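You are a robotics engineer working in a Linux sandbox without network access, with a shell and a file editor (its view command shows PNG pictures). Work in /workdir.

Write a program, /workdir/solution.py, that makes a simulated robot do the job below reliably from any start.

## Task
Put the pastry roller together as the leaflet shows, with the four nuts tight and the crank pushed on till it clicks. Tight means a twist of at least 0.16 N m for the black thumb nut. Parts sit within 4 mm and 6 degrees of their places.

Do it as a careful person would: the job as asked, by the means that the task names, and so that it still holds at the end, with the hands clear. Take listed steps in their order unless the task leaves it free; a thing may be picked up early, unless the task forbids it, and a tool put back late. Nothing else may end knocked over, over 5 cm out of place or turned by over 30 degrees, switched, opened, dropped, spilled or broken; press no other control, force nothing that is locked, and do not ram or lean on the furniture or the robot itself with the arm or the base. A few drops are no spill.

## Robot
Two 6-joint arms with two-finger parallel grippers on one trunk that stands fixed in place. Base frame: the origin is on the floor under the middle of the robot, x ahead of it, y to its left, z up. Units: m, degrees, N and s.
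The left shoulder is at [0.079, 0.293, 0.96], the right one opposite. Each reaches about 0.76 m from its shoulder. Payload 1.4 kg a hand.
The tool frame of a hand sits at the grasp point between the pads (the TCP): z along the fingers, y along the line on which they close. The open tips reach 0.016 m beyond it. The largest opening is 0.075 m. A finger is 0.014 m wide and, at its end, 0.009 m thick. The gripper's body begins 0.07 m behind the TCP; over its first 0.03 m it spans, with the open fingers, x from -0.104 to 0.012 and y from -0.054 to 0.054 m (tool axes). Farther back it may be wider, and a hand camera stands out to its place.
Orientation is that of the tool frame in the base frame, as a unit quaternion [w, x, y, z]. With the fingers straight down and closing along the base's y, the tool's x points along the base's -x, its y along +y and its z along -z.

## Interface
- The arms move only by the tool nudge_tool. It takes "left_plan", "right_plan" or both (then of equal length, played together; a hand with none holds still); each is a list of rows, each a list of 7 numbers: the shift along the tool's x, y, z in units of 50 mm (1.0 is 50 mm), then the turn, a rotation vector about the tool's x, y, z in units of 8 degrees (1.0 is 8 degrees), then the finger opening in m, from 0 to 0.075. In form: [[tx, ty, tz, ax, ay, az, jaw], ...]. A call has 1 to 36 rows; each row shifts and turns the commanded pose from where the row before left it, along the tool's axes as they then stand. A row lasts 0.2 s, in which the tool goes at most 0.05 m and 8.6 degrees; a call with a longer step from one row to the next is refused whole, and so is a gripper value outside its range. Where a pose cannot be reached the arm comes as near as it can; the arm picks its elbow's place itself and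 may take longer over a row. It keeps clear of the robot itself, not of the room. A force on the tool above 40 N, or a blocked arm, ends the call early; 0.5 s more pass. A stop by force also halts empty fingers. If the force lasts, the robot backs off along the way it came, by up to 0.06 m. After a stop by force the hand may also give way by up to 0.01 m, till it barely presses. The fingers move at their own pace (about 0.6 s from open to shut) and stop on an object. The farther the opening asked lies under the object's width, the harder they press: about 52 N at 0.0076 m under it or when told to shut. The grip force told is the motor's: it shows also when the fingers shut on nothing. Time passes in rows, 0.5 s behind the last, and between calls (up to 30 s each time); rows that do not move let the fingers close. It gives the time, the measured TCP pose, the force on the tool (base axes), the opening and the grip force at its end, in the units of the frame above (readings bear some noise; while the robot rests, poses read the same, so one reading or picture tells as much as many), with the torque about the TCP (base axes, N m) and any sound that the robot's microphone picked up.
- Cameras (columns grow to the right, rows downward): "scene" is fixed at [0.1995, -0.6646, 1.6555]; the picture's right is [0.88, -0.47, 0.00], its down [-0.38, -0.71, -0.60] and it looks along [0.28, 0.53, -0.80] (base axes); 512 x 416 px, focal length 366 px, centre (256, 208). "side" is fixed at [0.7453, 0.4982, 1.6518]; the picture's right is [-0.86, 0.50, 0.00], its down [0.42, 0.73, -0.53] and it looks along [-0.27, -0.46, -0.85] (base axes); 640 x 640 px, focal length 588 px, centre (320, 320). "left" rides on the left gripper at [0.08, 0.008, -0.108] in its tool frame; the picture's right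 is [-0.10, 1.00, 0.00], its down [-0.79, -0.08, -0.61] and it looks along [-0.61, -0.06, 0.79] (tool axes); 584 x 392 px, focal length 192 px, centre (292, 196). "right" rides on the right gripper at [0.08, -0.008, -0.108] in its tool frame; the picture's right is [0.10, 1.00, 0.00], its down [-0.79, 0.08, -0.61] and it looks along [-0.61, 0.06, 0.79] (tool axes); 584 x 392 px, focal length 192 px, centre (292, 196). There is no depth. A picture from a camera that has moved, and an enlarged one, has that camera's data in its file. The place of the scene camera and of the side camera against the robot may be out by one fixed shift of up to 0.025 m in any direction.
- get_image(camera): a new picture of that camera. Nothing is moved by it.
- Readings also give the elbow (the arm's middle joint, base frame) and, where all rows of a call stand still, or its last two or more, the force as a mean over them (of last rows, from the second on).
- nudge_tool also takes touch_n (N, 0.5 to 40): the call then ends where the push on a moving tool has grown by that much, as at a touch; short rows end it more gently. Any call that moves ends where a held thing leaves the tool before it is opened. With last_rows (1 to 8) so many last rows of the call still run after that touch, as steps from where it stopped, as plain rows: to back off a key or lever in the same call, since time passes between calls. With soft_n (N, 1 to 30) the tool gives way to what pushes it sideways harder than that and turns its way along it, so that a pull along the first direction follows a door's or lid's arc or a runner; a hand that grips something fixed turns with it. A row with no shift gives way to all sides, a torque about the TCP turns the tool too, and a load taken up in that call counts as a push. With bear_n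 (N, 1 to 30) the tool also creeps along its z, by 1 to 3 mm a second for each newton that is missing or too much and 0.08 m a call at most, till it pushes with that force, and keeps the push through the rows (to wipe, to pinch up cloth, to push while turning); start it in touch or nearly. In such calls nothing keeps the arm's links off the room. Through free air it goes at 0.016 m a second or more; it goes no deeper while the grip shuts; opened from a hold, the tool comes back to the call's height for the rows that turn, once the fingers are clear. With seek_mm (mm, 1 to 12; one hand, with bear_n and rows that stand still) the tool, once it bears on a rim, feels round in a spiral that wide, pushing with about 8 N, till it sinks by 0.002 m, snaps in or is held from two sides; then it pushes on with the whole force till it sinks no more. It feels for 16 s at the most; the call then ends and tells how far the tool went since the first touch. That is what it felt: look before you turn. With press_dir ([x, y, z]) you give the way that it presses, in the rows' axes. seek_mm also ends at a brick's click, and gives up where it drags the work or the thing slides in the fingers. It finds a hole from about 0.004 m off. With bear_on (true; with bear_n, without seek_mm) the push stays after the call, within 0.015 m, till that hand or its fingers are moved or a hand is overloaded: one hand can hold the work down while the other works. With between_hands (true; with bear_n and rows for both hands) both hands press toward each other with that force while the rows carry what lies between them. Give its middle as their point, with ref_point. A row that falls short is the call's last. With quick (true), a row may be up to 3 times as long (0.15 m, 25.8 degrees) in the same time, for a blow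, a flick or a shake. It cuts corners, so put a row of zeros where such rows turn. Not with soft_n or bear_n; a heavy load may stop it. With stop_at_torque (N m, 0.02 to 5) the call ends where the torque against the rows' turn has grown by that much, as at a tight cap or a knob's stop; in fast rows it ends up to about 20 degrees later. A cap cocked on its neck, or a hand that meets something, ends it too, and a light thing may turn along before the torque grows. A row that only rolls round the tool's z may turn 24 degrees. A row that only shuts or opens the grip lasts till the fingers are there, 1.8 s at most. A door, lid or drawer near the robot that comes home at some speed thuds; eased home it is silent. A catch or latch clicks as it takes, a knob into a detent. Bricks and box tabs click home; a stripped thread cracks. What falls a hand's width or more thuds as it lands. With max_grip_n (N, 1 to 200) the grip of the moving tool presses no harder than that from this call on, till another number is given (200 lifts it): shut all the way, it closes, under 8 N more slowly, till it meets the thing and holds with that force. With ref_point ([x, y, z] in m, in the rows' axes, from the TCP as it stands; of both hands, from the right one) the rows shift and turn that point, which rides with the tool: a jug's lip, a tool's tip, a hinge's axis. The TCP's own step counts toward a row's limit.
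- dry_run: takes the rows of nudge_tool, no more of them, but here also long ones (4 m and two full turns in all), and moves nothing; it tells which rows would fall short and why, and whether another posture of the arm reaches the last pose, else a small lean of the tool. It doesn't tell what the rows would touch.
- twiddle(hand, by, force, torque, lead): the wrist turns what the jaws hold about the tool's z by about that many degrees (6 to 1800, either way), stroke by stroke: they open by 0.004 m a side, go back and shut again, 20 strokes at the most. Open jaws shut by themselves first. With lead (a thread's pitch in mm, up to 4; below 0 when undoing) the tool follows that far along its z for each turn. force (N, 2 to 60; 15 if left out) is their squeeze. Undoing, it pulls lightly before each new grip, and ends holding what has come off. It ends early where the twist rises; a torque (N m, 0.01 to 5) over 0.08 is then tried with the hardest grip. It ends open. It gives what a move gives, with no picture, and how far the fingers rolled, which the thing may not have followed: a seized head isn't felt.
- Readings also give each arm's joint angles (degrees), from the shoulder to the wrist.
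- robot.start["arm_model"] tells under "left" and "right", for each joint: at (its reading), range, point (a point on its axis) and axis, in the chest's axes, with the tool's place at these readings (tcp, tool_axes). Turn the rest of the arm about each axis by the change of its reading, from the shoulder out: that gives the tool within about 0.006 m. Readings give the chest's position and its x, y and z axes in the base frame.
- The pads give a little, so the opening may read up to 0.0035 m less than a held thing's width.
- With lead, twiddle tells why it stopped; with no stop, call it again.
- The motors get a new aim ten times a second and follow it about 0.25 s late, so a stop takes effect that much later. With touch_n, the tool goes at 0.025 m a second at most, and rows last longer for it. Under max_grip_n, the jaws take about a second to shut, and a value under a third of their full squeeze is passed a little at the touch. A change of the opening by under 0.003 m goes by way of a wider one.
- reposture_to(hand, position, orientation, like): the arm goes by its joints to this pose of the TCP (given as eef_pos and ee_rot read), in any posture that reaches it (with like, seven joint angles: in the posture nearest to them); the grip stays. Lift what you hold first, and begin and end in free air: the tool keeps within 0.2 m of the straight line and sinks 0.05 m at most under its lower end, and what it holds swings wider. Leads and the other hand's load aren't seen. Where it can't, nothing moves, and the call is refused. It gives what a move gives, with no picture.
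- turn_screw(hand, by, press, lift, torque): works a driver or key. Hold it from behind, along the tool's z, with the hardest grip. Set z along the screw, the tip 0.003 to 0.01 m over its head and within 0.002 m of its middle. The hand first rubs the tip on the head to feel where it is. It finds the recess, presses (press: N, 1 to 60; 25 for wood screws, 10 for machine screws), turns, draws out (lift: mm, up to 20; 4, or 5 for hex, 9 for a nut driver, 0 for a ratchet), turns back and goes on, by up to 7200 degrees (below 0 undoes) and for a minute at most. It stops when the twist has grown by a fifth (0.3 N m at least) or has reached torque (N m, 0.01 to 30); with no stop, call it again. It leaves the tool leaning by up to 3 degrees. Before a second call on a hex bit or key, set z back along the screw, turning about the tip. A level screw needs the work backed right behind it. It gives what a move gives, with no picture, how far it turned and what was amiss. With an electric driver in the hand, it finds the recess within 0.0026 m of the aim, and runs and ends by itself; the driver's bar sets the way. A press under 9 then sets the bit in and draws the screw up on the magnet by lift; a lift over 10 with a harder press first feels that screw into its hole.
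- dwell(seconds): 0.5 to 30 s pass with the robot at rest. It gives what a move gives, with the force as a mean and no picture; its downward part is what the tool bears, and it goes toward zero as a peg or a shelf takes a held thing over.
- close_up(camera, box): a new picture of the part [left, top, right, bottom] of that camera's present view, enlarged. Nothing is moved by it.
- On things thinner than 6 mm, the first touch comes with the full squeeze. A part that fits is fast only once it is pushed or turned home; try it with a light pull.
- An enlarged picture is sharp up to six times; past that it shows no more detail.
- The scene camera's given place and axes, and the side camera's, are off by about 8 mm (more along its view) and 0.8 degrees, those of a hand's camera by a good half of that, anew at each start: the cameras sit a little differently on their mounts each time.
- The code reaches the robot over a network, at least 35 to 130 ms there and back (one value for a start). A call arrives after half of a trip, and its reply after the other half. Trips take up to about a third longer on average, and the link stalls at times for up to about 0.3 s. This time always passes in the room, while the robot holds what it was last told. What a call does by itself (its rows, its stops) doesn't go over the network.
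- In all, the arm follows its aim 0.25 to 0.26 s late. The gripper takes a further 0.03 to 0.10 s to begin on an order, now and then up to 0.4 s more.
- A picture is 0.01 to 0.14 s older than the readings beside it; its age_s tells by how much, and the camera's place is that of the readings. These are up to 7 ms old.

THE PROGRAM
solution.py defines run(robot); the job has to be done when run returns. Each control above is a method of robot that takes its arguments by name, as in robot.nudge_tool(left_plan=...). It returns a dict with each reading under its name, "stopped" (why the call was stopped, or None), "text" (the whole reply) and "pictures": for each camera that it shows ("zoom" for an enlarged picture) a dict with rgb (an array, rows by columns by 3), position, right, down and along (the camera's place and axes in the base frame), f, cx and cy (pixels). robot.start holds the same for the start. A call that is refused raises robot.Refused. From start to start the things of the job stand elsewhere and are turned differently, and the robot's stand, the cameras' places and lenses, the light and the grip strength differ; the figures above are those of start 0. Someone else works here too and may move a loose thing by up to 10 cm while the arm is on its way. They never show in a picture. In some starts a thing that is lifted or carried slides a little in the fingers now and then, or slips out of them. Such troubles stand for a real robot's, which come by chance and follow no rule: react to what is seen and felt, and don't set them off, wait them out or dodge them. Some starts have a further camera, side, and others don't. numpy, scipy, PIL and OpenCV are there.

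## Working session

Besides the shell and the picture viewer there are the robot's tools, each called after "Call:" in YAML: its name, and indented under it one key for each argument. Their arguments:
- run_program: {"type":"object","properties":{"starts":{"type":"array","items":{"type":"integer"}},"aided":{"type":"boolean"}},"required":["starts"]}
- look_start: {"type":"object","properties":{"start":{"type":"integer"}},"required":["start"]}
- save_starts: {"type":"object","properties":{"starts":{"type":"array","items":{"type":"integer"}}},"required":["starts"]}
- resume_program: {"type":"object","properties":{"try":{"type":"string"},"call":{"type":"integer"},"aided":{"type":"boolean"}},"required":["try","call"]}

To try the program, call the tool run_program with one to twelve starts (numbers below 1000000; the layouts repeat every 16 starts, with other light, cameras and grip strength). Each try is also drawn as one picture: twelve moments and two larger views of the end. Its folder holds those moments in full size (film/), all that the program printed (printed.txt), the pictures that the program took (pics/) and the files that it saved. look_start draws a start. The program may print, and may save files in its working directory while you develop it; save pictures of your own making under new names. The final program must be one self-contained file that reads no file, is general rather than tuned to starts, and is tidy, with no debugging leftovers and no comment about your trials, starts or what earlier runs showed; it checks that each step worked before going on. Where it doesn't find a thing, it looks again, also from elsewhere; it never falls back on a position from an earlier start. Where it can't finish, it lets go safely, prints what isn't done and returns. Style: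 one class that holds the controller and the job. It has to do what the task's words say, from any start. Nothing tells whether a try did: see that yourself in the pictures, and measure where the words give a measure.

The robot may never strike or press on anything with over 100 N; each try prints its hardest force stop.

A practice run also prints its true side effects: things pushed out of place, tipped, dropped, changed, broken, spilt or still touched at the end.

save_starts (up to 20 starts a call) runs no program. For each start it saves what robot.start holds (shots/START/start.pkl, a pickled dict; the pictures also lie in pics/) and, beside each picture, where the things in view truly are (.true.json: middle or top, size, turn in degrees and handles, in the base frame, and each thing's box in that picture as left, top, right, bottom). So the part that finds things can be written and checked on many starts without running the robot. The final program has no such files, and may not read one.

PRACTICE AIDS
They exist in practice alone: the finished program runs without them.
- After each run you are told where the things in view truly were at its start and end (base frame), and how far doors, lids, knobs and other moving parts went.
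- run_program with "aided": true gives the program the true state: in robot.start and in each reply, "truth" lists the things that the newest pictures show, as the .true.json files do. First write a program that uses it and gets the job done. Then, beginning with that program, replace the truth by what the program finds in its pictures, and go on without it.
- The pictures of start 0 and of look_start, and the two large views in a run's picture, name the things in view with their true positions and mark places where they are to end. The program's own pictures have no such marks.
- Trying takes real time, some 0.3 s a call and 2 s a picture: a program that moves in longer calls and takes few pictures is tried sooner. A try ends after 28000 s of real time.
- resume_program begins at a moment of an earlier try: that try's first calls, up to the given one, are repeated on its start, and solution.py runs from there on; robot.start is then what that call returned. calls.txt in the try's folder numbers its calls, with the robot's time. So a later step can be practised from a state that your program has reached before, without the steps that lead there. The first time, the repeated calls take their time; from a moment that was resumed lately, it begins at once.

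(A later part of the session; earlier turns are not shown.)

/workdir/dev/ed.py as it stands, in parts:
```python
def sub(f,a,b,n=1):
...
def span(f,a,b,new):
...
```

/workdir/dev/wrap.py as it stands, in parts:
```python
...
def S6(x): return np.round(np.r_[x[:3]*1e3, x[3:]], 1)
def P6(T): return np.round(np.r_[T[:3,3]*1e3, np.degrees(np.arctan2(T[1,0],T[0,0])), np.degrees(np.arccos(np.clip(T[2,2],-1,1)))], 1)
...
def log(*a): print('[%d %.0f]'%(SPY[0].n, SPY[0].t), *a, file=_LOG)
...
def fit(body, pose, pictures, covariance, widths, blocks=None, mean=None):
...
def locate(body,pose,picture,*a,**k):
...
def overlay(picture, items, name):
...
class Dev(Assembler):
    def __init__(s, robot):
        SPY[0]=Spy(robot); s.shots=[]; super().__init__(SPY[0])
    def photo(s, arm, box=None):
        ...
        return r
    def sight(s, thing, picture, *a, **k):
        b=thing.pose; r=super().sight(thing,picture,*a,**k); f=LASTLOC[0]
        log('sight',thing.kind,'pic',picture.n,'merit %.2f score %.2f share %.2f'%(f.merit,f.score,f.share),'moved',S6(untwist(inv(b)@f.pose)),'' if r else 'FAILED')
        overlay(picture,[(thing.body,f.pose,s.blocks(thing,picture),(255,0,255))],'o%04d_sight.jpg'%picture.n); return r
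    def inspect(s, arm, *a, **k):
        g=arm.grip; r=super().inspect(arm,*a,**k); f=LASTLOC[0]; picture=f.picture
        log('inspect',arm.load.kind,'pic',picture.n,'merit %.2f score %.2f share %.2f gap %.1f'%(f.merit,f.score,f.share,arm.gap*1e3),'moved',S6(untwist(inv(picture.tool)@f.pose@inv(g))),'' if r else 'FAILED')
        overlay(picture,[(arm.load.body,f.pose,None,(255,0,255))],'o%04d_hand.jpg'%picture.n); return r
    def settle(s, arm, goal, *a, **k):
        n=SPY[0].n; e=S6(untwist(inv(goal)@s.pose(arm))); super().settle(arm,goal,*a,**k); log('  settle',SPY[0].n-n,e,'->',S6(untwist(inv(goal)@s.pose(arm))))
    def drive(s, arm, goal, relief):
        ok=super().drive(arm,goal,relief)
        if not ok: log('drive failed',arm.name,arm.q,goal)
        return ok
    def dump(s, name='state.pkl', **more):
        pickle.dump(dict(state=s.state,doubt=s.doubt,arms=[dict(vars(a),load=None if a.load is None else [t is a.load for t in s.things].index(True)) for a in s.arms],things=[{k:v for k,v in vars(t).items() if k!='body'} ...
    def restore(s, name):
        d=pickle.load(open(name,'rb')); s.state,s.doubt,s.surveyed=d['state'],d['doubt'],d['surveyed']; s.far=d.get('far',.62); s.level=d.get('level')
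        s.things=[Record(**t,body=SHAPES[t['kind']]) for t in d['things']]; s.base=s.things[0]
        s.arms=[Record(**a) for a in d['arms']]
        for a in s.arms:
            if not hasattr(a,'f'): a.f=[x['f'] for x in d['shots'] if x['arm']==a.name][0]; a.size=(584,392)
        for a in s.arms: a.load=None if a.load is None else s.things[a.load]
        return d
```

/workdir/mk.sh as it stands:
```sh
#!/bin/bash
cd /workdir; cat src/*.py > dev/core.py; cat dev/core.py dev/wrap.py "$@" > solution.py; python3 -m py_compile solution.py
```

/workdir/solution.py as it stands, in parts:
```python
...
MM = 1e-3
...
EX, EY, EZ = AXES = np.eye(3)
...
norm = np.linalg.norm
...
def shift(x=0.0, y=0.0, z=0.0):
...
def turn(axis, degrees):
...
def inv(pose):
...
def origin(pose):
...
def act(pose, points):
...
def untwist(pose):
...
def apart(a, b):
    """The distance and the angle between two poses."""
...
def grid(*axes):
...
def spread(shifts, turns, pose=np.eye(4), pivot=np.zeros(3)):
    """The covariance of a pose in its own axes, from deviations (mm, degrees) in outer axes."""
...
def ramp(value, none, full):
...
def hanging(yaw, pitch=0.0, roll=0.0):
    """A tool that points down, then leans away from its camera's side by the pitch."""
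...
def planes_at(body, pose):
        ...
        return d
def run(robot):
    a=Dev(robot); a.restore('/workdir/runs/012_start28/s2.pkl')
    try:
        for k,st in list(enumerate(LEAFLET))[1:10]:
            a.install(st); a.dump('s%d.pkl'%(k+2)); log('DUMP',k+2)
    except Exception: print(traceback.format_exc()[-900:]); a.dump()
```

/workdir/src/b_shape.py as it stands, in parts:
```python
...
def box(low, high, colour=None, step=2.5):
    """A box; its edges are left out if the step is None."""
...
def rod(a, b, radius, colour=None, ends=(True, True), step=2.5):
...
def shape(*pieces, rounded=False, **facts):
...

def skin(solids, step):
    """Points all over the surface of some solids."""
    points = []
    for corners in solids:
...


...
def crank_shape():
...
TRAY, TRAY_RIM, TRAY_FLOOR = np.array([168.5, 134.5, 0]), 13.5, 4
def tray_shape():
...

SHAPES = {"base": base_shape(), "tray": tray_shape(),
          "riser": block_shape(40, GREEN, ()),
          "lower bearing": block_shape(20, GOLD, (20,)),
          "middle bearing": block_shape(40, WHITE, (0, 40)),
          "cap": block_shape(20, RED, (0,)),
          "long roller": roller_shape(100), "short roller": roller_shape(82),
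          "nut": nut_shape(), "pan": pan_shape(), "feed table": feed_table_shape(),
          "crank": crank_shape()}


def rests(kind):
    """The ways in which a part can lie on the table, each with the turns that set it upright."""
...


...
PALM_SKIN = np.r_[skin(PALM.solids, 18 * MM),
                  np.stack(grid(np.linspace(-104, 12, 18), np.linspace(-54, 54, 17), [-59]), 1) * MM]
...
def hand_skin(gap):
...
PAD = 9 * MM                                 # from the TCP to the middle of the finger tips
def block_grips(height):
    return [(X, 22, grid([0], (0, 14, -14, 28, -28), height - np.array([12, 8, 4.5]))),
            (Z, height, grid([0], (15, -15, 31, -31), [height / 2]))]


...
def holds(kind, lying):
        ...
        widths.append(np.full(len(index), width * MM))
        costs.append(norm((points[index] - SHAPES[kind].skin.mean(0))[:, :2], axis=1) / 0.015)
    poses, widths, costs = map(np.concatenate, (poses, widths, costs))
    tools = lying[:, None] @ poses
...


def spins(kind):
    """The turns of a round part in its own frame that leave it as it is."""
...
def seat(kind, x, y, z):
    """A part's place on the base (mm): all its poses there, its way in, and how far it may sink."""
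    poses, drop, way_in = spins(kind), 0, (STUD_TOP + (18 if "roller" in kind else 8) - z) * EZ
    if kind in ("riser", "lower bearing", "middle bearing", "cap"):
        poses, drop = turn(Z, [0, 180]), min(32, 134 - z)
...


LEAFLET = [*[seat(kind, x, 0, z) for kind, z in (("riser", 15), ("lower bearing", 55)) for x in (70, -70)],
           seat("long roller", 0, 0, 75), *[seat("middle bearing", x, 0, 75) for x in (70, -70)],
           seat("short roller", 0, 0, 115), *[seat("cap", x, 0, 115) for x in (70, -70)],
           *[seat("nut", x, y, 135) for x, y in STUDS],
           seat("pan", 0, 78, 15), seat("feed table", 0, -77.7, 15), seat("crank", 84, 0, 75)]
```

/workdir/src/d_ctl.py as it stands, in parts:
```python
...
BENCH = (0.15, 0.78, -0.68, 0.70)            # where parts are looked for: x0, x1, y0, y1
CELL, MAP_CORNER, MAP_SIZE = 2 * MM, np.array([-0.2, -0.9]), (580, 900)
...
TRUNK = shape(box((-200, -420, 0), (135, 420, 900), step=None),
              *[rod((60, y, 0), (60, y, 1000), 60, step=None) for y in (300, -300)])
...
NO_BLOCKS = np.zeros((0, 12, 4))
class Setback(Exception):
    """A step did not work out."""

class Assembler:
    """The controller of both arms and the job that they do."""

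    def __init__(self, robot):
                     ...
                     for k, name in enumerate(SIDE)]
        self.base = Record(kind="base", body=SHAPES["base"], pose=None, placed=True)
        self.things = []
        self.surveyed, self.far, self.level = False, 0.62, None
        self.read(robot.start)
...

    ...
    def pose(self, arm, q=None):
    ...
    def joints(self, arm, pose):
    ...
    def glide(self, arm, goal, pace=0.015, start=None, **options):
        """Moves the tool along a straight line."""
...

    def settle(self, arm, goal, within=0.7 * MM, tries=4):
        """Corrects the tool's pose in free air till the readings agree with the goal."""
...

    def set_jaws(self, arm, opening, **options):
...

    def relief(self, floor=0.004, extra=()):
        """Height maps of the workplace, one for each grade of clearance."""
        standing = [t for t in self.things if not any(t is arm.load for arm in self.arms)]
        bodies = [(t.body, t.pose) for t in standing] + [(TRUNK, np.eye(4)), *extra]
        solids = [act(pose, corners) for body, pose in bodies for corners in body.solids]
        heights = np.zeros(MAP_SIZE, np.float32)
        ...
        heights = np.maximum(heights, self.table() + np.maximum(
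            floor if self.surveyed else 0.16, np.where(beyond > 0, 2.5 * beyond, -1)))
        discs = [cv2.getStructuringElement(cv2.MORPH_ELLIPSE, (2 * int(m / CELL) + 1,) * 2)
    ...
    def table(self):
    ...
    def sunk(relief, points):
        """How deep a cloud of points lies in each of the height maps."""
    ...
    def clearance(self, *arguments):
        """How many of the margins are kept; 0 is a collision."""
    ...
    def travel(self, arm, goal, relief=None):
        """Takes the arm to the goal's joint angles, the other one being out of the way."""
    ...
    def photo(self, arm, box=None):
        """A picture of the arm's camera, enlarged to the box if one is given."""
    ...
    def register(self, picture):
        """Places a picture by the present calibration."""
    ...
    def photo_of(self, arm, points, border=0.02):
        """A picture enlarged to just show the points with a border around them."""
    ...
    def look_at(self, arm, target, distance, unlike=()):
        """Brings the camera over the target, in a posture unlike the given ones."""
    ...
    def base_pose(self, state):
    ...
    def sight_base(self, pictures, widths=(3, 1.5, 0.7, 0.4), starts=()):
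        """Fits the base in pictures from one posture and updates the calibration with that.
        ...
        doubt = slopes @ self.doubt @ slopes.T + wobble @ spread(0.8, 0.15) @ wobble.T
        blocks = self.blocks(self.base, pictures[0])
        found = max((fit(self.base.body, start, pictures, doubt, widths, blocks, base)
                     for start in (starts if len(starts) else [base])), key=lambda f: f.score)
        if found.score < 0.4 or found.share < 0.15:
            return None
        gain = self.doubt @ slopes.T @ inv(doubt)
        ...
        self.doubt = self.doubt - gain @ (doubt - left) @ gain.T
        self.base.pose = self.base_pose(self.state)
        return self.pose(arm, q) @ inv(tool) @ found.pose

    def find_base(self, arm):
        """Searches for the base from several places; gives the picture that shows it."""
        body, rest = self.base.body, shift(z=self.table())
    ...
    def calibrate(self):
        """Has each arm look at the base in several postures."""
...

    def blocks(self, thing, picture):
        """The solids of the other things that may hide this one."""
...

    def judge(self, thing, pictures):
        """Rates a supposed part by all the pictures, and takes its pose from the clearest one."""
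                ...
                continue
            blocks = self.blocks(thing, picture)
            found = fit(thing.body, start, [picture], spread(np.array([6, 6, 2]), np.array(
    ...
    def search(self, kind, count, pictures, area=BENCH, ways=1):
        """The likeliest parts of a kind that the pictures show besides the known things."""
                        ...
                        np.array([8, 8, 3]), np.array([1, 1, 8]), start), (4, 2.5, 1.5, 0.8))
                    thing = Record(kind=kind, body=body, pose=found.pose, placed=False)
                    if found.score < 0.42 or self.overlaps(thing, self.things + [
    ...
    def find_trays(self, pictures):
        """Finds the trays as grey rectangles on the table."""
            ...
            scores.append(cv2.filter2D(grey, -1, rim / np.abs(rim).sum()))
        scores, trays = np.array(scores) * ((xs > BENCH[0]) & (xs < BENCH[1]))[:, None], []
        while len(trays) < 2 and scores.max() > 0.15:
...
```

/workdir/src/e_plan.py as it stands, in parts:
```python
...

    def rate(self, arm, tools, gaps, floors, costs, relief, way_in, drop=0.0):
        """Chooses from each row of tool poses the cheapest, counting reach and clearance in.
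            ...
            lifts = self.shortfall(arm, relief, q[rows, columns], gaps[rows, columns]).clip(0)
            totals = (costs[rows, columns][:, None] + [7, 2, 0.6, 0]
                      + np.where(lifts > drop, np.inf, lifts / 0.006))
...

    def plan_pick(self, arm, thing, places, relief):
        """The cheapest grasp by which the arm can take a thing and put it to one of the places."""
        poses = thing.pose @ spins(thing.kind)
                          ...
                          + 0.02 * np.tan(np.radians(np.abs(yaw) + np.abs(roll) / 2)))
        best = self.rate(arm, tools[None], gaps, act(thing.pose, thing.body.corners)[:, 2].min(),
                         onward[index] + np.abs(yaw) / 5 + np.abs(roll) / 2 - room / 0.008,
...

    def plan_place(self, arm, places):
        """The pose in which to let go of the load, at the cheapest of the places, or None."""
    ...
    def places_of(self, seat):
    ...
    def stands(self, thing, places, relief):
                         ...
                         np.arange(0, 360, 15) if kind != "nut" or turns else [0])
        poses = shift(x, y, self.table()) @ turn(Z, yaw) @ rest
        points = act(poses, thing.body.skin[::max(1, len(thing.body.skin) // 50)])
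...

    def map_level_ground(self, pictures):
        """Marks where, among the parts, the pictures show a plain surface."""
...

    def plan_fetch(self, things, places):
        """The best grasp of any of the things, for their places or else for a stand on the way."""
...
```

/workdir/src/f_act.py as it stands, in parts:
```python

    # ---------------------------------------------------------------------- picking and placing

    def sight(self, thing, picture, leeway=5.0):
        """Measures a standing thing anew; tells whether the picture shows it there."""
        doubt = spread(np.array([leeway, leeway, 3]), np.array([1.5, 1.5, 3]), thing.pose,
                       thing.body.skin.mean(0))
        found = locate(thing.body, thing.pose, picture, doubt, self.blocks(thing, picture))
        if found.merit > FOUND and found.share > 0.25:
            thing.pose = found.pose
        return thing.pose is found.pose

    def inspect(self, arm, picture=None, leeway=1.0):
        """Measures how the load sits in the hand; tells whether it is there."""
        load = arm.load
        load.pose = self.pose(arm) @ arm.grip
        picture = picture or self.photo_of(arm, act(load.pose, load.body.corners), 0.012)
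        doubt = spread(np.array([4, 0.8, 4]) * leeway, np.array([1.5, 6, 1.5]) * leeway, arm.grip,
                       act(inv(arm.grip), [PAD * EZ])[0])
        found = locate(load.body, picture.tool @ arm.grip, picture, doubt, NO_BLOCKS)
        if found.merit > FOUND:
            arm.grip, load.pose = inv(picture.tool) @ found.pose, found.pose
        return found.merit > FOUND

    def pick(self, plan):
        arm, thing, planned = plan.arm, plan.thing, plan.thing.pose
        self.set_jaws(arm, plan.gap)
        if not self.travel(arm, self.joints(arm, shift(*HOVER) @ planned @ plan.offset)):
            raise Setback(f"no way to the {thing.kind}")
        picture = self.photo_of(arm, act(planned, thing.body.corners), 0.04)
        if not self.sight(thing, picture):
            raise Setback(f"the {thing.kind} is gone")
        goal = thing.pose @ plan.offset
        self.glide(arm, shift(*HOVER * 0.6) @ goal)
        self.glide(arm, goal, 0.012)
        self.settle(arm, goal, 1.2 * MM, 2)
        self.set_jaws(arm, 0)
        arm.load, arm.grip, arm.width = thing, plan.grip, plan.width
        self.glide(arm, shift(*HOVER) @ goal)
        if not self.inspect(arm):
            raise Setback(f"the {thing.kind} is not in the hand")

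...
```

```bash
cd /workdir && cat > /tmp/e.py <<'EOF'
import sys; sys.path.insert(0,'/workdir/dev')
from ed import *
# ---- shapes
sub('src/b_shape.py','''def skin(solids, step):''','''def combined(bodies):
    """The edges and solids of several bodies, each in its pose, as one body."""
    edges = [np.c_[act(pose, body.edges[:, :3]),
                   (body.edges[:, 3:12].reshape(-1, 3) @ pose[:3, :3].T).reshape(-1, 9),
                   body.edges[:, 12]] for body, pose in bodies]
    return Record(edges=np.concatenate(edges), rounded=False,
                  planes=np.concatenate([body.planes @ inv(pose) for body, pose in bodies]))


def skin(solids, step):''')
sub('src/b_shape.py','''"tray": tray_shape(),''','''"tray": tray_shape(),
          "cradle": shape(*[box((x - 7, -15, -21), (x + 7, 15, 4), step=None) for x in (68, -68)]),''')
sub('src/b_shape.py','height - np.array([12, 8, 4.5])','height - np.array([12, 8, 4.5, 1, -1.5])')
sub('src/b_shape.py','''        costs.append(norm((points[index] - SHAPES[kind].skin.mean(0))[:, :2], axis=1) / 0.015)
''','''        shallow = ramp(points[index, 2] - SHAPES[kind].corners[:, 2].max(), -4.5 * MM, 1.5 * MM)
        costs.append(norm((points[index] - SHAPES[kind].skin.mean(0))[:, :2], axis=1) / 0.015
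                     + 6 * shallow)
''')
sub('src/b_shape.py','''def rests(kind):''','''BLOCKS = ("riser", "lower bearing", "middle bearing", "cap")


def rests(kind):''')
sub('src/b_shape.py','''          "crank": crank_shape()}


BLOCKS''','''          "crank": crank_shape()}
BLOCKS''')
sub('src/b_shape.py','if kind in ("riser", "lower bearing", "middle bearing", "cap"):','if kind in BLOCKS:')
# ---- controller
span('src/d_ctl.py','TRUNK = ','HOVER = ','''TRUNK = shape(box((-200, -420, 0), (150, 420, 900), step=None),
              *[rod((60, y, 0), (60, y, 1000), 60, step=None) for y in (300, -300)])
KIT = {"cap": 2, "lower bearing": 2, "riser": 2, "pan": 1, "middle bearing": 2, "short roller": 2,
       "crank": 1, "nut": 4, "feed table": 1}    # both rollers look like the short one from afar
LIKELY, FOUND, SURE = 0.3, 0.36, 0.55        # merits of a part that is found in pictures
''')
sub('src/d_ctl.py','''class Assembler:''','''def thing_at(kind, pose):
    """A thing in the workplace; once it is built in, its seat is its pose in the base's frame."""
    return Record(kind=kind, body=SHAPES[kind], pose=pose, seat=None)


class Assembler:''')
sub('src/d_ctl.py','Record(kind="base", body=SHAPES["base"], pose=None, placed=True)','thing_at("base", None)')
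sub('src/d_ctl.py','self.surveyed, self.far, self.level = False, 0.62, None','self.far, self.level = 0.62, None')
sub('src/d_ctl.py','''    def relief(self, floor=0.004, extra=()):
        """Height maps of the workplace, one for each grade of clearance."""
        standing = [t for t in self.things if not any(t is arm.load for arm in self.arms)]
        bodies = [(t.body, t.pose) for t in standing] + [(TRUNK, np.eye(4)), *extra]
''','''    def standing(self, without=None):
        return [t for t in self.things
                if t is not without and not any(t is arm.load for arm in self.arms)]

    def relief(self, floor=0.025, without=None):
        """Height maps of the workplace, one for each grade of clearance."""
        standing = self.standing(without)
        bodies = [(t.body, t.pose) for t in standing] + [(TRUNK, np.eye(4))]
''')
sub('src/d_ctl.py','floor if self.surveyed else 0.16','0.16 if self.level is None else floor')
sub('src/d_ctl.py','''        blocks = self.blocks(self.base, pictures[0])
        found = max((fit(self.base.body, start, pictures, doubt, widths, blocks, base)
                     for start in (starts if len(starts) else [base])), key=lambda f: f.score)
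        if found.score < 0.4 or found.share < 0.15:
''','''        built = [t for t in self.things if t.seat is not None and t.kind in BLOCKS]
        body = combined([(self.base.body, np.eye(4))] + [(t.body, t.seat) for t in built])
        found = max((fit(body, start, pictures, doubt, widths, self.blocks(self.base, *built), base)
                     for start in (starts if len(starts) else [base])), key=lambda f: f.score)
        if found.score < 0.4 or found.share < 0.08:
''')
sub('src/d_ctl.py','''        self.base.pose = self.base_pose(self.state)
        return self.pose(arm, q)''','''        self.base.pose = self.base_pose(self.state)
        for thing in self.things:
            if thing.seat is not None:
                thing.pose = self.base.pose @ thing.seat
        return self.pose(arm, q)''')
span('src/d_ctl.py','    def blocks(self, thing, picture):','    def judge(','''    def blocks(self, thing, *excepted):
        """The solids of the other things that may hide this one."""
        others = [(arm.load, self.pose(arm) @ arm.grip) for arm in self.arms if arm.load is not None]
        others += [(t, t.pose) for t in self.standing() if t.kind not in ("tray", "cradle")]
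        return np.concatenate([NO_BLOCKS] + [
            planes_at(t.body, pose) for t, pose in others if norm(origin(pose - thing.pose)) < 0.25
            and not any(t is other for other in (thing, *excepted))])

''')
sub('src/d_ctl.py','self.blocks(thing, picture)','self.blocks(thing)')
sub('src/d_ctl.py','Record(kind=kind, body=body, pose=found.pose, placed=False)','thing_at(kind, found.pose)')
span('src/d_ctl.py','        scores, trays = np.array(scores)',None,'''        scores = np.array(scores) * ((xs > BENCH[0]) & (xs < BENCH[1]))[:, None]
        for _ in range(2):
            k, i, j = np.unravel_index(scores.argmax(), scores.shape)
            if scores[k, i, j] > 0.25:
                tray = thing_at("tray", shift(xs[i], ys[j], self.table()) @ turn(Z, yaws[k]))
                tray.pose = fit(tray.body, tray.pose, pictures, spread(np.array([5, 5, 1]), np.array(
                    [0.2, 0.2, 2])), (5, 3.5, 2.5), self.blocks(tray)).pose
                self.things.append(tray)
            scores[:, np.hypot(xs[:, None] - xs[i], ys - ys[j]) < 0.3] = 0

    def loose(self, *kinds):
        return [t for t in self.things if t.kind in kinds and t.seat is None]

    def nearer_arm(self, point):
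        return self.arms[int(point[1] < 0)]

    def name_roller(self, roller):
        """Tells from a close look at its shaft which of the two rollers this is."""
        end = act(roller.pose, np.array([[56, 0, 0], [100, 0, 0]]) * MM)
        arm = self.nearer_arm(end[0])
        self.look_at(arm, act(roller.pose, [40 * MM * EX])[0], 0.26)
        picture = self.photo_of(arm, act(roller.pose, roller.body.corners), 0.03)
        self.sight(roller, picture)
        stub = shape(rod((85, 0, 0), (100, 0, 0), 6, ends=(False, True), step=1))
        roller.stub = fit(stub, roller.pose, [picture], spread(0.7, 0.3), (1.2, 0.7)).score

    def overview(self, offset=0.0):
        """Pictures that cover the whole bench."""
        pictures = []
        for x, y in ((0.29, 0.2), (0.29, 0.47), (0.46, 0.47), (0.63, 0.47), (0.63, 0.2), (0.46, 0.2),
                     (0.29, -0.07), (0.29, -0.33), (0.46, -0.33), (0.63, -0.33), (0.63, -0.07), (0.46, -0.07)):
            arm = self.nearer_arm((x, y))
            if self.look_at(arm, (x, y + origin(self.base.pose)[1] + offset, self.table()), 0.4):
                pictures.append(self.photo(arm, (146, 0, 438, 196)))
        return pictures

    def survey(self):
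        """Finds the parts and the trays, and marks the level ground between them."""
        pictures = self.overview()
        for kind, count in KIT.items():
            self.things += self.search(kind, count, pictures)
        self.find_trays(pictures)
        self.far, level = 0.0, np.zeros(MAP_SIZE, np.uint8)
        bounds = self.loose("base", "tray") if len(self.loose("tray")) == 2 else self.things
        corners = np.concatenate([act(t.pose, t.body.corners) for t in bounds])[:, 1::-1]
        cells = np.round((corners - MAP_CORNER[::-1]) / CELL).astype(np.int32)
        self.level = cv2.fillConvexPoly(level, cv2.convexHull(cells), 1) > 0
        rollers = self.loose("short roller")
        for roller in rollers:
            self.name_roller(roller)
            self.things.append(thing_at("cradle", roller.pose))
        longer = max(rollers, key=lambda roller: roller.stub)
        longer.kind, longer.body = "long roller", SHAPES["long roller"]
''')
# ---- planner
sub('src/e_plan.py','relief, way_in, drop=0.0):','relief, way_in, drop=0.0, closing=None):')
sub('src/e_plan.py','''            totals = (costs''','''            if closing is not None:
                fingers = hand_skin(closing.widths[columns])[:, len(PALM_SKIN):]
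                lifts = np.maximum(lifts, self.sunk(closing.relief, act(
                    tools[rows, columns], fingers))[:, [0, 0, 1, 1]])
            totals = (costs''')
sub('src/e_plan.py','''    def plan_pick(self, arm, thing, places, relief):
        """The cheapest grasp by which the arm can take a thing and put it to one of the places."""''','''    def plan_pick(self, arm, thing, places, relief, near=None):
        """The cheapest grasp by which the arm can take a thing and put it to one of the places;
        preferably near a given pose."""''')
span('src/e_plan.py','        best = self.rate(arm, tools[None]','    def plan_place','''        costs = onward[index] + np.abs(yaw) / 5 + np.abs(roll) / 2 - room / 0.008
        if near is not None:
            distance, angle = apart(near, tools)
            costs += np.minimum(3, distance / 0.01 + angle / 10)
        closing = Record(relief=self.relief(-1, thing), widths=hold.widths[index])
        best = self.rate(arm, tools[None], gaps, act(thing.pose, thing.body.corners)[:, 2].min(),
                         costs, relief, HOVER, closing=closing)
        k = best.columns[0]
        return Record(cost=best.costs[0], arm=arm, thing=thing, places=places, tool=tools[k],
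                      gap=gaps[k], width=hold.widths[index[k]], skew=abs(yaw[k]) + abs(roll[k]),
                      grip=inv(spins(thing.kind)[spin[k]] @ hold.poses[index[k]]))

''')
sub('src/e_plan.py','poses = shift(x, y, self.table()) @ turn(Z, yaw) @ rest','poses = shift(x, y, self.ground(x, y)) @ turn(Z, yaw) @ rest')
span('src/e_plan.py','    def map_level_ground','    def plan_fetch','''    def ground(self, x, y):
        """The height of the table, or of a tray's floor."""
        points, heights = np.c_[x, y, 0 * x], self.table() + 0 * x
        for tray in self.loose("tray"):
            within = (np.abs(act(inv(tray.pose), points)) < TRAY * MM)[:, :2].all(1)
            heights = heights + TRAY_FLOOR * MM * within
        return heights

''')
open('/workdir/src/f_act.py','w').write('''
    # ---------------------------------------------------------------------- picking and placing

    def sight(self, thing, picture, leeway=(5, 5, 3)):
        """Measures a standing thing anew; tells whether the picture shows it there."""
        doubt = spread(np.array(leeway), np.array([1.5, 1.5, 3]), thing.pose, thing.body.skin.mean(0))
        found = locate(thing.body, thing.pose, picture, doubt, self.blocks(thing))
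        if found.merit > FOUND and found.share > 0.25:
            thing.pose = found.pose
        return thing.pose is found.pose

    def sight_around(self, thing, picture):
        """Measures the loose things next to a thing in the same picture."""
        for other in self.loose(*KIT, "tray"):
            nearest = norm(act(other.pose, other.body.skin) - origin(thing.pose), axis=1).min()
            if other is thing or nearest > 0.08:
                continue
            if other.kind != "tray":
                self.sight(other, picture)
                continue
            found = fit(other.body, other.pose, [picture], spread(np.array([4, 4, 2]), np.array(
                [0.3, 0.3, 0.7]), other.pose), (4, 2.5, 1.5, 0.8), self.blocks(thing_at("tray", thing.pose)))
            if found.score > 0.5:
                other.pose = found.pose

    def inspect(self, arm, picture=None, leeway=1.0):
        """Measures how the load sits in the hand."""
        load = arm.load
        load.pose = self.pose(arm) @ arm.grip
        picture = picture or self.photo_of(arm, act(load.pose, load.body.corners), 0.012)
        doubt = spread(np.array([4, 0.8, 4]) * leeway, np.array([1.5, 6, 1.5]) * leeway, arm.grip,
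                       act(inv(arm.grip), [PAD * EZ])[0])
        found = locate(load.body, picture.tool @ arm.grip, picture, doubt, NO_BLOCKS)
        if found.merit < FOUND:
            raise Setback(f"the {load.kind} does not sit in the hand as it should")
        arm.grip, load.pose = inv(picture.tool) @ found.pose, found.pose

    def go(self, arm, tool):
        if not self.travel(arm, self.joints(arm, tool)):
            raise Setback("there is no clear way for the arm")

    def approach(self, things, places):
        """Hovers over one of the things; gives a grasp that suits what the camera sees there."""
        plan = self.plan_fetch(things, places)
        for _ in range(4):
            if np.isinf(plan.cost):
                break
            arm, thing, hover = plan.arm, plan.thing, plan.tool
            self.set_jaws(arm, plan.gap)
            self.go(arm, shift(*HOVER) @ hover)
            picture = self.photo_of(arm, act(thing.pose, thing.body.corners), 0.05)
            if not self.sight(thing, picture):
                raise Setback(f"the {thing.kind} is not where it was")
            self.sight_around(thing, picture)
            plan = self.plan_pick(arm, thing, plan.places, self.relief(floor=-1), hover)
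            if np.isinf(plan.cost):
                plan = self.plan_fetch([thing], places)
            elif np.all(np.array(apart(hover, plan.tool)) < (0.02, 17)):
                return plan
        raise Setback(f"no grasp for the {things[0].kind} is within reach")

    def pick(self, plan):
        arm, goal = plan.arm, plan.tool
        if abs(plan.gap - arm.jaw) > 3 * MM:
            self.set_jaws(arm, plan.gap)
        self.glide(arm, shift(*HOVER * 0.7) @ goal)
        self.glide(arm, goal, 0.012)
        self.settle(arm, goal, 1.2 * MM, 2)
        self.set_jaws(arm, 0)
        if not -4 * MM < arm.gap - plan.width < 1.2 * MM:
            self.set_jaws(arm, plan.gap)
            self.glide(arm, shift(*HOVER) @ goal)
            raise Setback(f"the fingers did not close on the {plan.thing.kind}")
        arm.load, arm.grip, arm.width = plan.thing, plan.grip, plan.width
        self.glide(arm, shift(*HOVER) @ goal)
        self.inspect(arm)

    def release(self, arm, way_out):
        self.set_jaws(arm, min(0.075, arm.gap + 10 * MM))
        arm.load.pose, arm.load = self.pose(arm) @ arm.grip, None
        self.glide(arm, shift(*way_out) @ self.pose(arm))

    def set_down(self, arm, pose):
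        thing, goal = arm.load, pose @ inv(arm.grip)
        self.go(arm, shift(*HOVER) @ goal)
        self.glide(arm, goal, 0.012, free=False)
        self.release(arm, HOVER)
        thing.pose = pose
        self.sight(thing, self.photo_of(arm, act(pose, thing.body.corners), 0.03))

    def fetch(self, seat):
        """Takes a part for the seat, by way of a stand if need be; gives the arm that holds it."""
        things = self.loose(seat.kind)
        for _ in range(4):
            plan = self.approach(things, self.places_of(seat))
            self.pick(plan)
            arm, things = plan.arm, [plan.thing]
            if self.plan_place(arm, self.places_of(seat)) is not None:
                return arm
            stands = self.stands(plan.thing, self.places_of(seat), self.relief(floor=-1))
            self.set_down(arm, self.plan_place(arm, stands))
        raise Setback(f"the {seat.kind} cannot be brought to its place")

    # -------------------------------------------------------------------------------- building

    def view_machine(self, arm):
        """Measures the base and the load in one picture; gives that picture, and the base's pose
        as the hand has to take it in this posture."""
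        corners = act(self.base.pose, self.base.body.corners)
        if arm.load is not None:
            corners = np.r_[corners, act(self.pose(arm) @ arm.grip, arm.load.body.corners)]
        picture = self.photo_of(arm, corners, 0.005)
        if arm.load is not None:
            self.inspect(arm, picture, 0.5)
        base = self.sight_base([picture])
        if base is None:
            raise Setback("the base is not where it was")
        return self.register(picture), base

    def align(self, arm, local, within):
        """Brings the load to a pose in the base's frame; gives the base's pose for this posture."""
        for _ in range(5):
            _, base = self.view_machine(arm)
            miss = untwist(self.pose(arm) @ arm.grip @ inv(base @ local))[3:], origin(
                self.pose(arm) @ arm.grip - base @ local)
            if np.hypot(norm(miss[1] * [1, 1, 0.3]), 0.03 * np.radians(norm(miss[0]))) < within:
                break
            self.settle(arm, base @ local @ inv(arm.grip), 0.5 * within)
        return base

    def hover_over(self, arm, seat):
        """Takes the load to the start of its way in; gives its pose there and the one in which to
        let go, both in the base's frame."""
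        local = inv(self.base.pose) @ self.plan_place(arm, self.places_of(seat))
        above = shift(*seat.way_in - origin(local - seat.pose)) @ local
        self.go(arm, self.base.pose @ shift(z=0.008) @ above @ inv(arm.grip))
        return above, local

    def press(self, local):
        """Pushes down on a point of the machine with shut fingers; gives how far above it they stop."""
        yaw, pitch = grid(np.arange(-180, 180, 15), np.arange(-30, 46, 7.5))
        tools = self.base.pose @ shift(*local) @ hanging(yaw, pitch) @ shift(z=-17 * MM)
        relief = self.relief()
        plans = [(self.rate(arm, (shift(z=0.035) @ tools)[None], 0, 0, 0.0, relief, 0 * EZ), arm)
                 for arm in self.arms]
        best, arm = min(plans, key=lambda plan: plan[0].costs[0] + np.abs(
            plan[1].q - self.joints(plan[1], tools[plan[0].columns[0]])).max() / 30)
        tool = inv(self.base.pose) @ tools[best.columns[0]]
        self.go(arm, self.base.pose @ shift(z=0.04) @ tool)
        self.set_jaws(arm, 0)
        _, base = self.view_machine(arm)
        self.settle(arm, base @ shift(z=0.03) @ tool, 1.5 * MM)
        self.glide(arm, base @ shift(z=-0.012) @ tool, 0.01, free=False, rest=1)
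        height = origin(self.pose(arm) - base @ tool)[2]
        self.glide(arm, base @ shift(z=0.04) @ tool, start=base @ shift(z=-0.012) @ tool)
        self.set_jaws(arm, 0.05)
        return arm, height

    def misfit(self, arm, thing, seat, pose):
        """How far a part that was left in a pose on the base is from its seat."""
        thing.seat, thing.pose = None, self.base.pose @ pose
        picture, base = self.view_machine(arm)
        thing.pose = base @ pose
        if not self.sight(thing, picture, (2, 2, 5)):
            raise Setback(f"the {thing.kind} is not on the base")
        return inv(base) @ thing.pose

    def insert(self, arm, seat):
        thing = arm.load
        above, local = self.hover_over(arm, seat)
        for _ in range(4):
            base = self.align(arm, above, 1.3 * MM if seat.kind in BLOCKS else 2 * MM)
            start, depth = self.pose(arm), min(0.022, origin(above - local)[2])
            entered = base @ shift(z=-depth) @ above @ inv(arm.grip)
            self.glide(arm, entered, 0.006, free=False)
            if origin(self.pose(arm) - entered)[2] < 5 * MM:
                break
            self.glide(arm, start, start=entered)
        else:
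            raise Setback(f"the {seat.kind} does not go in")
        self.glide(arm, base @ local @ inv(arm.grip), 0.012, start=entered, free=False)
        self.release(arm, origin(above - local))
        seated = shift(*origin(seat.pose - local)) @ local
        found = self.misfit(arm, thing, seat, local)
        if seat.kind in BLOCKS and origin(found - seated)[2] > 3.5 * MM:
            thing.pose = self.base.pose @ found
            arm, height = self.press(origin(seated) + thing.body.corners[:, 2].max() * EZ)
            found = self.misfit(arm, thing, seat, shift(z=max(0, height)) @ seated)
        thing.seat = seated
        thing.pose = self.base.pose @ seated

    def install(self, seat):
        self.insert(self.fetch(seat), seat)
''')
# ---- dev
span('dev/wrap.py','    def sight(s, thing','    def settle(s','''    def sight(s, thing, picture, *a, **k):
        b=thing.pose; r=super().sight(thing,picture,*a,**k); f=LASTLOC[0]
        log('sight',thing.kind,'pic',picture.n,'merit %.2f score %.2f share %.2f'%(f.merit,f.score,f.share),'moved',S6(untwist(inv(b)@f.pose)),'' if r else 'FAILED')
        picture.items=getattr(picture,'items',[])+[(thing.body,f.pose,s.blocks(thing),(255,0,255) if r else (0,0,255))]
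        overlay(picture,picture.items,'o%04d_sight.jpg'%picture.n); return r
    def sight_around(s, thing, picture):
        super().sight_around(thing,picture); overlay(picture,picture.items+[(t.body,t.pose,None,(255,255,0)) for t in s.loose('tray')],'o%04d_sight.jpg'%picture.n)
    def inspect(s, arm, *a, **k):
        g=arm.grip; r=False
        try: super().inspect(arm,*a,**k); r=True
        finally:
            f=LASTLOC[0]; picture=f.picture
            log('inspect',arm.load.kind,'pic',picture.n,'merit %.2f score %.2f share %.2f gap %.1f'%(f.merit,f.score,f.share,arm.gap*1e3),'moved',S6(untwist(inv(picture.tool)@f.pose@inv(g))),'' if r else 'FAILED')
            overlay(picture,[(arm.load.body,f.pose,None,(255,0,255))],'o%04d_hand.jpg'%picture.n)
    def pick(s, plan):
        log('PICK',plan.thing.kind,plan.arm.name,'cost %.1f skew %d gap %.0f'%(plan.cost,plan.skew,plan.gap*1e3),'tool',P6(plan.tool),'grip',S6(untwist(inv(plan.grip)))[:3]); super().pick(plan)
    def misfit(s, arm, thing, seat, pose):
        r=super().misfit(arm,thing,seat,pose); log('MISFIT',thing.kind,origin(r-seat.pose)*1e3,'angle %.1f'%apart(r,seat.poses)[1].min()); return r
    def press(s, local):
        r=super().press(local); log('PRESS',r[0].name,'%.1f'%(r[1]*1e3)); return r
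    def follow(s, arm, path, *a, **k):
        q,way=arm.q,arm.way; r=super().follow(arm,path,*a,**k); d=path[-1]-q
        if np.abs(d).max()<2: s.small.append((arm.name,q,way,arm.way,d,arm.q-q))
        return r
''')
sub('dev/wrap.py',"s.shots=[]; super()","s.shots=[]; s.small=[]; super()")
sub('dev/wrap.py',"surveyed=s.surveyed,far","small=s.small,far")
sub('dev/wrap.py',"s.state,s.doubt,s.surveyed=d['state'],d['doubt'],d['surveyed']; s.far","s.state,s.doubt=d['state'],d['doubt']; s.far")
sub('dev/off.py',"s.state,s.doubt,s.surveyed=d['state'],d['doubt'],d['surveyed']","s.state,s.doubt=d['state'],d['doubt']")
open('/workdir/dev/r5.py','w').write('''def run(robot):
    a=Dev(robot); t0=time.process_time()
    try:
        a.calibrate(); a.survey()
        for t in a.things: log('thing',t.kind,P6(t.pose),'%.2f'%getattr(t,'merit',0),'%.2f'%getattr(t,'stub',0))
        a.dump('s0.pkl'); log('DUMP',0)
        for k,st in list(enumerate(LEAFLET))[:10]:
            a.install(st); a.dump('s%d.pkl'%(k+1)); log('DUMP',k+1)
    except Exception: print(traceback.format_exc()[-600:]); a.dump()
    print('cpu',time.process_time()-t0)
''')
EOF
python3 /tmp/e.py && ./mk.sh dev/r5.py && python3 -m pyflakes solution.py 2>/dev/null | head
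```

```text
(no output)
```

Call:
run_program:
  starts: [28,19]

```text
start 28: the program ran to its end; ended at 172 s after 102 calls; force stops 1, the hardest at 42 N; side effects: none; picture: runs/015_start28/film.png
truly, at the start (base frame, m): pastry roller base middle [0.314, -0.067, 0.812], turned 80.0 degrees; riser block middle [0.341, 0.169, 0.764], turned 53.0 degrees; riser block middle [0.235, 0.353, 0.764], turned -105.0 degrees; lower bearing middle [0.34, 0.235, 0.754], turned -90.0 degrees; lower bearing middle [0.206, 0.097, 0.75], turned -121.0 degrees; middle bearing middle [0.246, 0.163, 0.764], turned 73.0 degrees; middle bearing middle [0.308, 0.493, 0.76], turned -109.0 degrees; bearing cap middle [0.454, 0.384, 0.754], turned -89.0 degrees; bearing cap middle [0.541, -0.02, 0.75], turned 15.0 degrees; long drive roller middle [0.236, -0.367, 0.767], turned 180.0 degrees; short top roller middle [0.311, -0.358, 0.767], turned 180.0 degrees; feed table middle [0.508, -0.275, 0.789], turned 3.0 degrees; flour pan middle [0.39, -0.305, 0.757], turned -90.0 degrees; black thumb nut middle [0.435, 0.337, 0.753], turned -102.0 degrees; black thumb nut middle [0.282, 0.292, 0.753], turned -168.0 degrees; black thumb nut middle [0.224, 0.423, 0.749], turned 77.0 degrees
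truly, at the end (base frame, m): pastry roller base middle [0.314, -0.067, 0.812], turned 80.0 degrees; riser block middle [0.326, 0.001, 0.776], turned 80.0 degrees; riser block middle [0.235, 0.353, 0.764], turned -105.0 degrees; lower bearing middle [0.34, 0.235, 0.754], turned -90.0 degrees; lower bearing middle [0.206, 0.097, 0.75], turned -121.0 degrees; middle bearing middle [0.246, 0.163, 0.764], turned 73.0 degrees; middle bearing middle [0.308, 0.493, 0.76], turned -109.0 degrees; bearing cap middle [0.454, 0.384, 0.754], turned -89.0 degrees; bearing cap middle [0.541, -0.02, 0.75], turned 15.0 degrees; long drive roller middle [0.236, -0.367, 0.767], turned 180.0 degrees; short top roller middle [0.311, -0.358, 0.767], turned 180.0 degrees; feed table middle [0.508, -0.275, 0.789], turned 3.0 degrees; flour pan middle [0.39, -0.305, 0.757], turned -90.0 degrees; black thumb nut middle [0.435, 0.337, 0.753], turned -102.0 degrees; black thumb nut middle [0.282, 0.292, 0.753], turned -168.0 degrees; black thumb nut middle [0.224, 0.423, 0.749], turned 77.0 degrees
)
    ~~~~~~~~~^^^^
  File "solution.py", line 1584, in install
    self.insert(self.fetch(seat), seat)
    ~~~~~~~~~~~^^^^^^^^^^^^^^^^^^^^^^^^
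  File "solution.py", line 1579, in insert
    found = self.misfit(arm, thing, seat, shift(z=max(0, height)) @ seated)
  File "solution.py", line 1649, in misfit
    r=super().misfit(arm,thing,seat,pose); log('MISFIT',thing.kind,origin(r-seat.pose)*1e3,'angle %.1f'%apart(r,seat.poses)[1].min()); return r
  File "solution.py", line 1556, in misfit
    raise Setback(f"the {thing.kind} is not on the base")
<run_path>.Setback: the riser is not on the base

cpu 44.238917549

start 19: the program ran to its end; ended at 156 s after 94 calls; force stops 2, the hardest at 43 N; side effects: none; picture: runs/015_start19/film.png
truly, at the start (base frame, m): pastry roller base middle [0.352, -0.164, 0.812], turned -93.0 degrees; riser block middle [0.397, 0.264, 0.764], turned 96.0 degrees; riser block middle [0.387, 0.063, 0.764], turned -94.0 degrees; lower bearing middle [0.349, 0.167, 0.754], turned 174.0 degrees; lower bearing middle [0.507, 0.365, 0.75], turned 137.0 degrees; middle bearing middle [0.597, -0.067, 0.76], turned -24.0 degrees; middle bearing middle [0.414, 0.167, 0.764], turned 99.0 degrees; bearing cap middle [0.493, 0.12, 0.754], turned 160.0 degrees; bearing cap middle [0.548, -0.218, 0.75], turned 175.0 degrees; long drive roller middle [0.286, -0.467, 0.767], turned 180.0 degrees; short top roller middle [0.361, -0.458, 0.767], turned 180.0 degrees; feed table middle [0.554, -0.425, 0.789], turned 2.0 degrees; flour pan middle [0.44, -0.405, 0.757], turned -90.0 degrees; black thumb nut middle [0.488, 0.261, 0.753], turned -9.0 degrees; black thumb nut middle [0.266, 0.201, 0.753], turned 145.0 degrees; black thumb nut middle [0.625, 0.1, 0.749], turned 77.0 degrees
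truly, at the end (base frame, m): pastry roller base middle [0.343, -0.182, 0.812], turned -104.0 degrees; riser block middle [0.397, 0.264, 0.764], turned 96.0 degrees; riser block middle [0.326, -0.249, 0.776], turned -104.0 degrees; lower bearing middle [0.349, 0.167, 0.754], turned 174.0 degrees; lower bearing middle [0.507, 0.365, 0.75], turned 137.0 degrees; middle bearing middle [0.597, -0.067, 0.76], turned -24.0 degrees; middle bearing middle [0.414, 0.167, 0.764], turned 99.0 degrees; bearing cap middle [0.493, 0.12, 0.754], turned 160.0 degrees; bearing cap middle [0.548, -0.218, 0.75], turned 175.0 degrees; long drive roller middle [0.286, -0.467, 0.767], turned 180.0 degrees; short top roller middle [0.361, -0.458, 0.767], turned 180.0 degrees; feed table middle [0.554, -0.425, 0.789], turned 2.0 degrees; flour pan middle [0.44, -0.405, 0.757], turned -90.0 degrees; black thumb nut middle [0.488, 0.261, 0.753], turned -9.0 degrees; black thumb nut middle [0.266, 0.201, 0.753], turned 145.0 degrees; black thumb nut middle [0.625, 0.1, 0.749], turned 77.0 degrees
^^^^^^^^^^^^^^^^
  File "solution.py", line 1579, in insert
    found = self.misfit(arm, thing, seat, shift(z=max(0, height)) @ seated)
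  File "solution.py", line 1649, in misfit
    r=super().misfit(arm,thing,seat,pose); log('MISFIT',thing.kind,origin(r-seat.pose)*1e3,'angle %.1f'%apart(r,seat.poses)[1].min()); return r
  File "solution.py", line 1553, in misfit
    picture, base = self.view_machine(arm)
                    ~~~~~~~~~~~~~~~~~^^^^^
  File "solution.py", line 1508, in view_machine
    raise Setback("the base is not where it was")
<run_path>.Setback: the base is not where it was

cpu 37.731495360000004
```

```bash
cd /workdir; tail -42 runs/015_start28/log.txt | cut -c1-190; tail -12 runs/015_start19/log.txt | cut -c1-190
```

```text
[62 116] thing short roller [ 315.9 -362.1  771.2  -89.4    0.2] 0.58 0.07
[62 116] thing long roller [ 239.3 -363.   770.4  -89.5    0.5] 0.52 0.53
[62 116] thing crank [ 403.8 -397.   755.9  -88.7    4.2] 0.55 0.00
[62 116] thing nut [430.7 345.8 739.1   0.3   0.9] 0.55 0.00
[62 116] thing nut [277.7 296.3 736.9   0.4   0.2] 0.52 0.00
[62 116] thing nut [457.9 235.1 736.    0.6   0.5] 0.50 0.00
[62 116] thing nut [215.3 428.8 740.2   0.    0. ] 0.49 0.00
[62 116] thing feed table [ 512.5 -264.9  743.4    3.6    1.4] 0.59 0.00
[62 116] thing tray [351.  270.6 736.1   0.5   0.3] 0.00 0.00
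[62 116] thing tray [ 361.3 -359.6  738.     0.8    0.3] 0.00 0.00
[62 116] thing cradle [ 315.9 -362.1  771.2  -89.4    0.2] 0.00 0.00
[62 116] thing cradle [ 239.3 -363.   770.4  -89.5    0.5] 0.00 0.00
[62 116] DUMP 0
[66 126] sight riser pic 66 merit 0.68 score 0.68 share 1.00 moved [-3.3  0.8  3.2 -0.7  0.2 -0.5] 
[66 126] sight lower bearing pic 66 merit 0.89 score 0.89 share 0.95 moved [ 0.8  2.2  2.  -1.   0.3 -0.8] 
[66 126] sight middle bearing pic 66 merit 0.72 score 0.77 share 0.58 moved [-1.4  0.8 -1.7  0.6  1.2 -0.4] 
[66 126] PICK riser left cost 7.5 skew 0 gap 42 tool [335.5 174.4 786.1 143.4 179.1] grip [ 0.   0.  44.5]
[68 129]   settle 0 [ 0.6 -0.3 -0.1  0.1  0.2  0.2] -> [ 0.6 -0.3 -0.1  0.1  0.2  0.2]
[71 132] inspect riser pic 71 merit 0.70 score 0.70 share 0.86 gap 21.4 moved [-0.3  0.1 -0.5 -0.5 -0.4 -0.3] 
[73 135] inspect riser pic 73 merit 0.60 score 0.60 share 0.86 gap 21.4 moved [ 0.3  0.   0.3 -0.2 -0.7 -0.2] 
[73 135] base left pic 73 score 0.59 share 0.72 innov [-0.4  1.1  0.7 -0.  -0.  -0.2] -> [311.9  -62.02 739.25  80.96] 
[77 139]   settle 4 [-0.4 -1.  -7.7 -0.2 -0.6 -0.3] -> [-1.5 -0.3  0.8 -0.1 -0.3 -0.2]
[78 139] inspect riser pic 78 merit 0.60 score 0.60 share 0.86 gap 21.4 moved [-0.  -0.1  0.1 -0.1 -0.   0. ] 
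[78 139] base left pic 78 score 0.58 share 0.72 innov [ 0.4  0.2  0.3 -0.1 -0.1 -0.1] -> [311.91 -62.03 739.24  80.92] 
[82 143]   settle 4 [-1.4 -0.6  0.8 -0.1 -0.3 -0.2] -> [ 1.2  1.7  0.6 -0.1  0.3 -0.5]
[83 143] inspect riser pic 83 merit 0.60 score 0.60 share 0.86 gap 21.4 moved [-0.   0.  -0.  -0.1  0.1  0. ] 
[83 143] base left pic 83 score 0.59 share 0.71 innov [ 2.   0.5  0.4  0.1 -0.1  0.1] -> [311.93 -61.92 739.9   80.94] 
[84 144]   settle 1 [ 1.2  0.   0.8 -0.2  0.2 -0.3] -> [ 0.2 -0.2  0.1  0.  -0.1  0.3]
[85 144] inspect riser pic 85 merit 0.63 score 0.63 share 0.87 gap 21.4 moved [ 0.  -0.  -0.1  0.1  0.1 -0. ] 
[85 144] base left pic 85 score 0.59 share 0.72 innov [ 1.1  0.1  0.2  0.  -0.1 -0. ] -> [311.97 -61.87 740.08  80.93] 
[88 147] inspect riser pic 88 merit 0.62 score 0.62 share 0.86 gap 21.4 moved [-0.  -0.   0.1 -0.  -0.1  0. ] 
[88 147] base left pic 88 score 0.59 share 0.72 innov [ 1.5 -0.2 -0.1  0.1 -0.1  0.1] -> [312.06 -61.75 740.26  80.95] 
[93 155] base left pic 93 score 0.54 share 0.88 innov [ 1.1 -0.5 -0.7  0.1 -0.1  0.2] -> [312.14 -61.64 740.32  80.99] 
[93 155] sight riser pic 93 merit 0.56 score 0.56 share 0.88 moved [  1.    1.1 -14.1  -0.8  -0.2  -0.1] 
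[93 155] MISFIT riser [ 1.01  1.07 17.14] angle 0.8
[96 162] base left pic 96 score 0.53 share 0.73 innov [-3.2  2.5 -4.   0.4  0.5 -0. ] -> [311.81 -61.01 740.77  80.97] 
[98 165]    STOPPED nudge_tool stopped in row 3 (left hand): the force on the tool passed its limit at 42 N (the readings are from after the stop); the commanded pose is now the measured one
[98 165]   settle 2 [  7.1  17.4 -59.6  -8.1   0.8   0.6] -> [ 13.8  15.5 -61.8  -8.2   3.1   1. ]
[99 168]    STOPPED nudge_tool stopped in row 13 (left hand): the arm was blocked (hand on something outside); the commanded pose is now the measured one
[101 172] PRESS left 91.3
[102 172] base left pic 102 score 0.58 share 0.64 innov [ 3.2 -2.  -0.7 -0.2 -0.2  0.2] -> [312.22 -60.79 740.4   81.01] 
[102 172] sight riser pic 102 merit 0.17 score 0.18 share 0.86 moved [ 2.4  0.8 -3.9 -0.4  0.4  0.1] FAILED
[78 130]   settle 4 [ -0.6   1.6 -10.3  -1.2  -0.5   0.1] -> [-0.2  0.1  0.9  0.6  0.2 -0.2]
[79 130] inspect riser pic 79 merit 0.68 score 0.72 share 0.93 gap 21.3 moved [-0.  -0.  -0.  -0.1  0.1  0.1] 
[79 130] base right pic 79 score 0.71 share 0.60 innov [ 0.1  0.9 -0.4  0.2 -0.2  0. ] -> [ 345.92 -159.75  740.17  -93.17] 
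[84 138] base right pic 84 score 0.68 share 0.68 innov [ 1.1  0.4  0.3  0.1 -0.1 -0.2] -> [ 345.75 -159.91  740.42  -93.22] 
[84 138] sight riser pic 84 merit 0.42 score 0.42 share 0.88 moved [  0.8  -3.2 -17.    0.4  -0.6   0.1] 
[84 138] MISFIT riser [-0.79  3.16 11.11] angle 0.7
[87 145] base right pic 87 score 0.66 share 0.95 innov [ 3.1 -4.2 -3.2 -0.5 -0.4 -0.3] -> [ 346.07 -160.03  739.79  -93.19] 
[90 150]    STOPPED nudge_tool stopped in row 3 (right hand): the force on the tool passed its limit at 43 N (the readings are from after the stop); the commanded pose is now the measured on
[90 150]   settle 3 [ 39.8  28.  -23.8  -5.4   7.4  -1.1] -> [ 35.5  31.1 -30.2  -7.3  10.8   1.8]
[91 152]    STOPPED nudge_tool stopped in row 11 (right hand): the force on the tool passed its limit at 41 N (the readings are from after the stop); the commanded pose is now the measured o
[93 156] PRESS right 74.5
[94 156] base right pic 94 score 0.17 share 0.89 innov [-0.6 -1.4 -0.2  0.1  0.1  0.1] -> [ 346.07 -160.03  739.79  -93.19] FAILED
```

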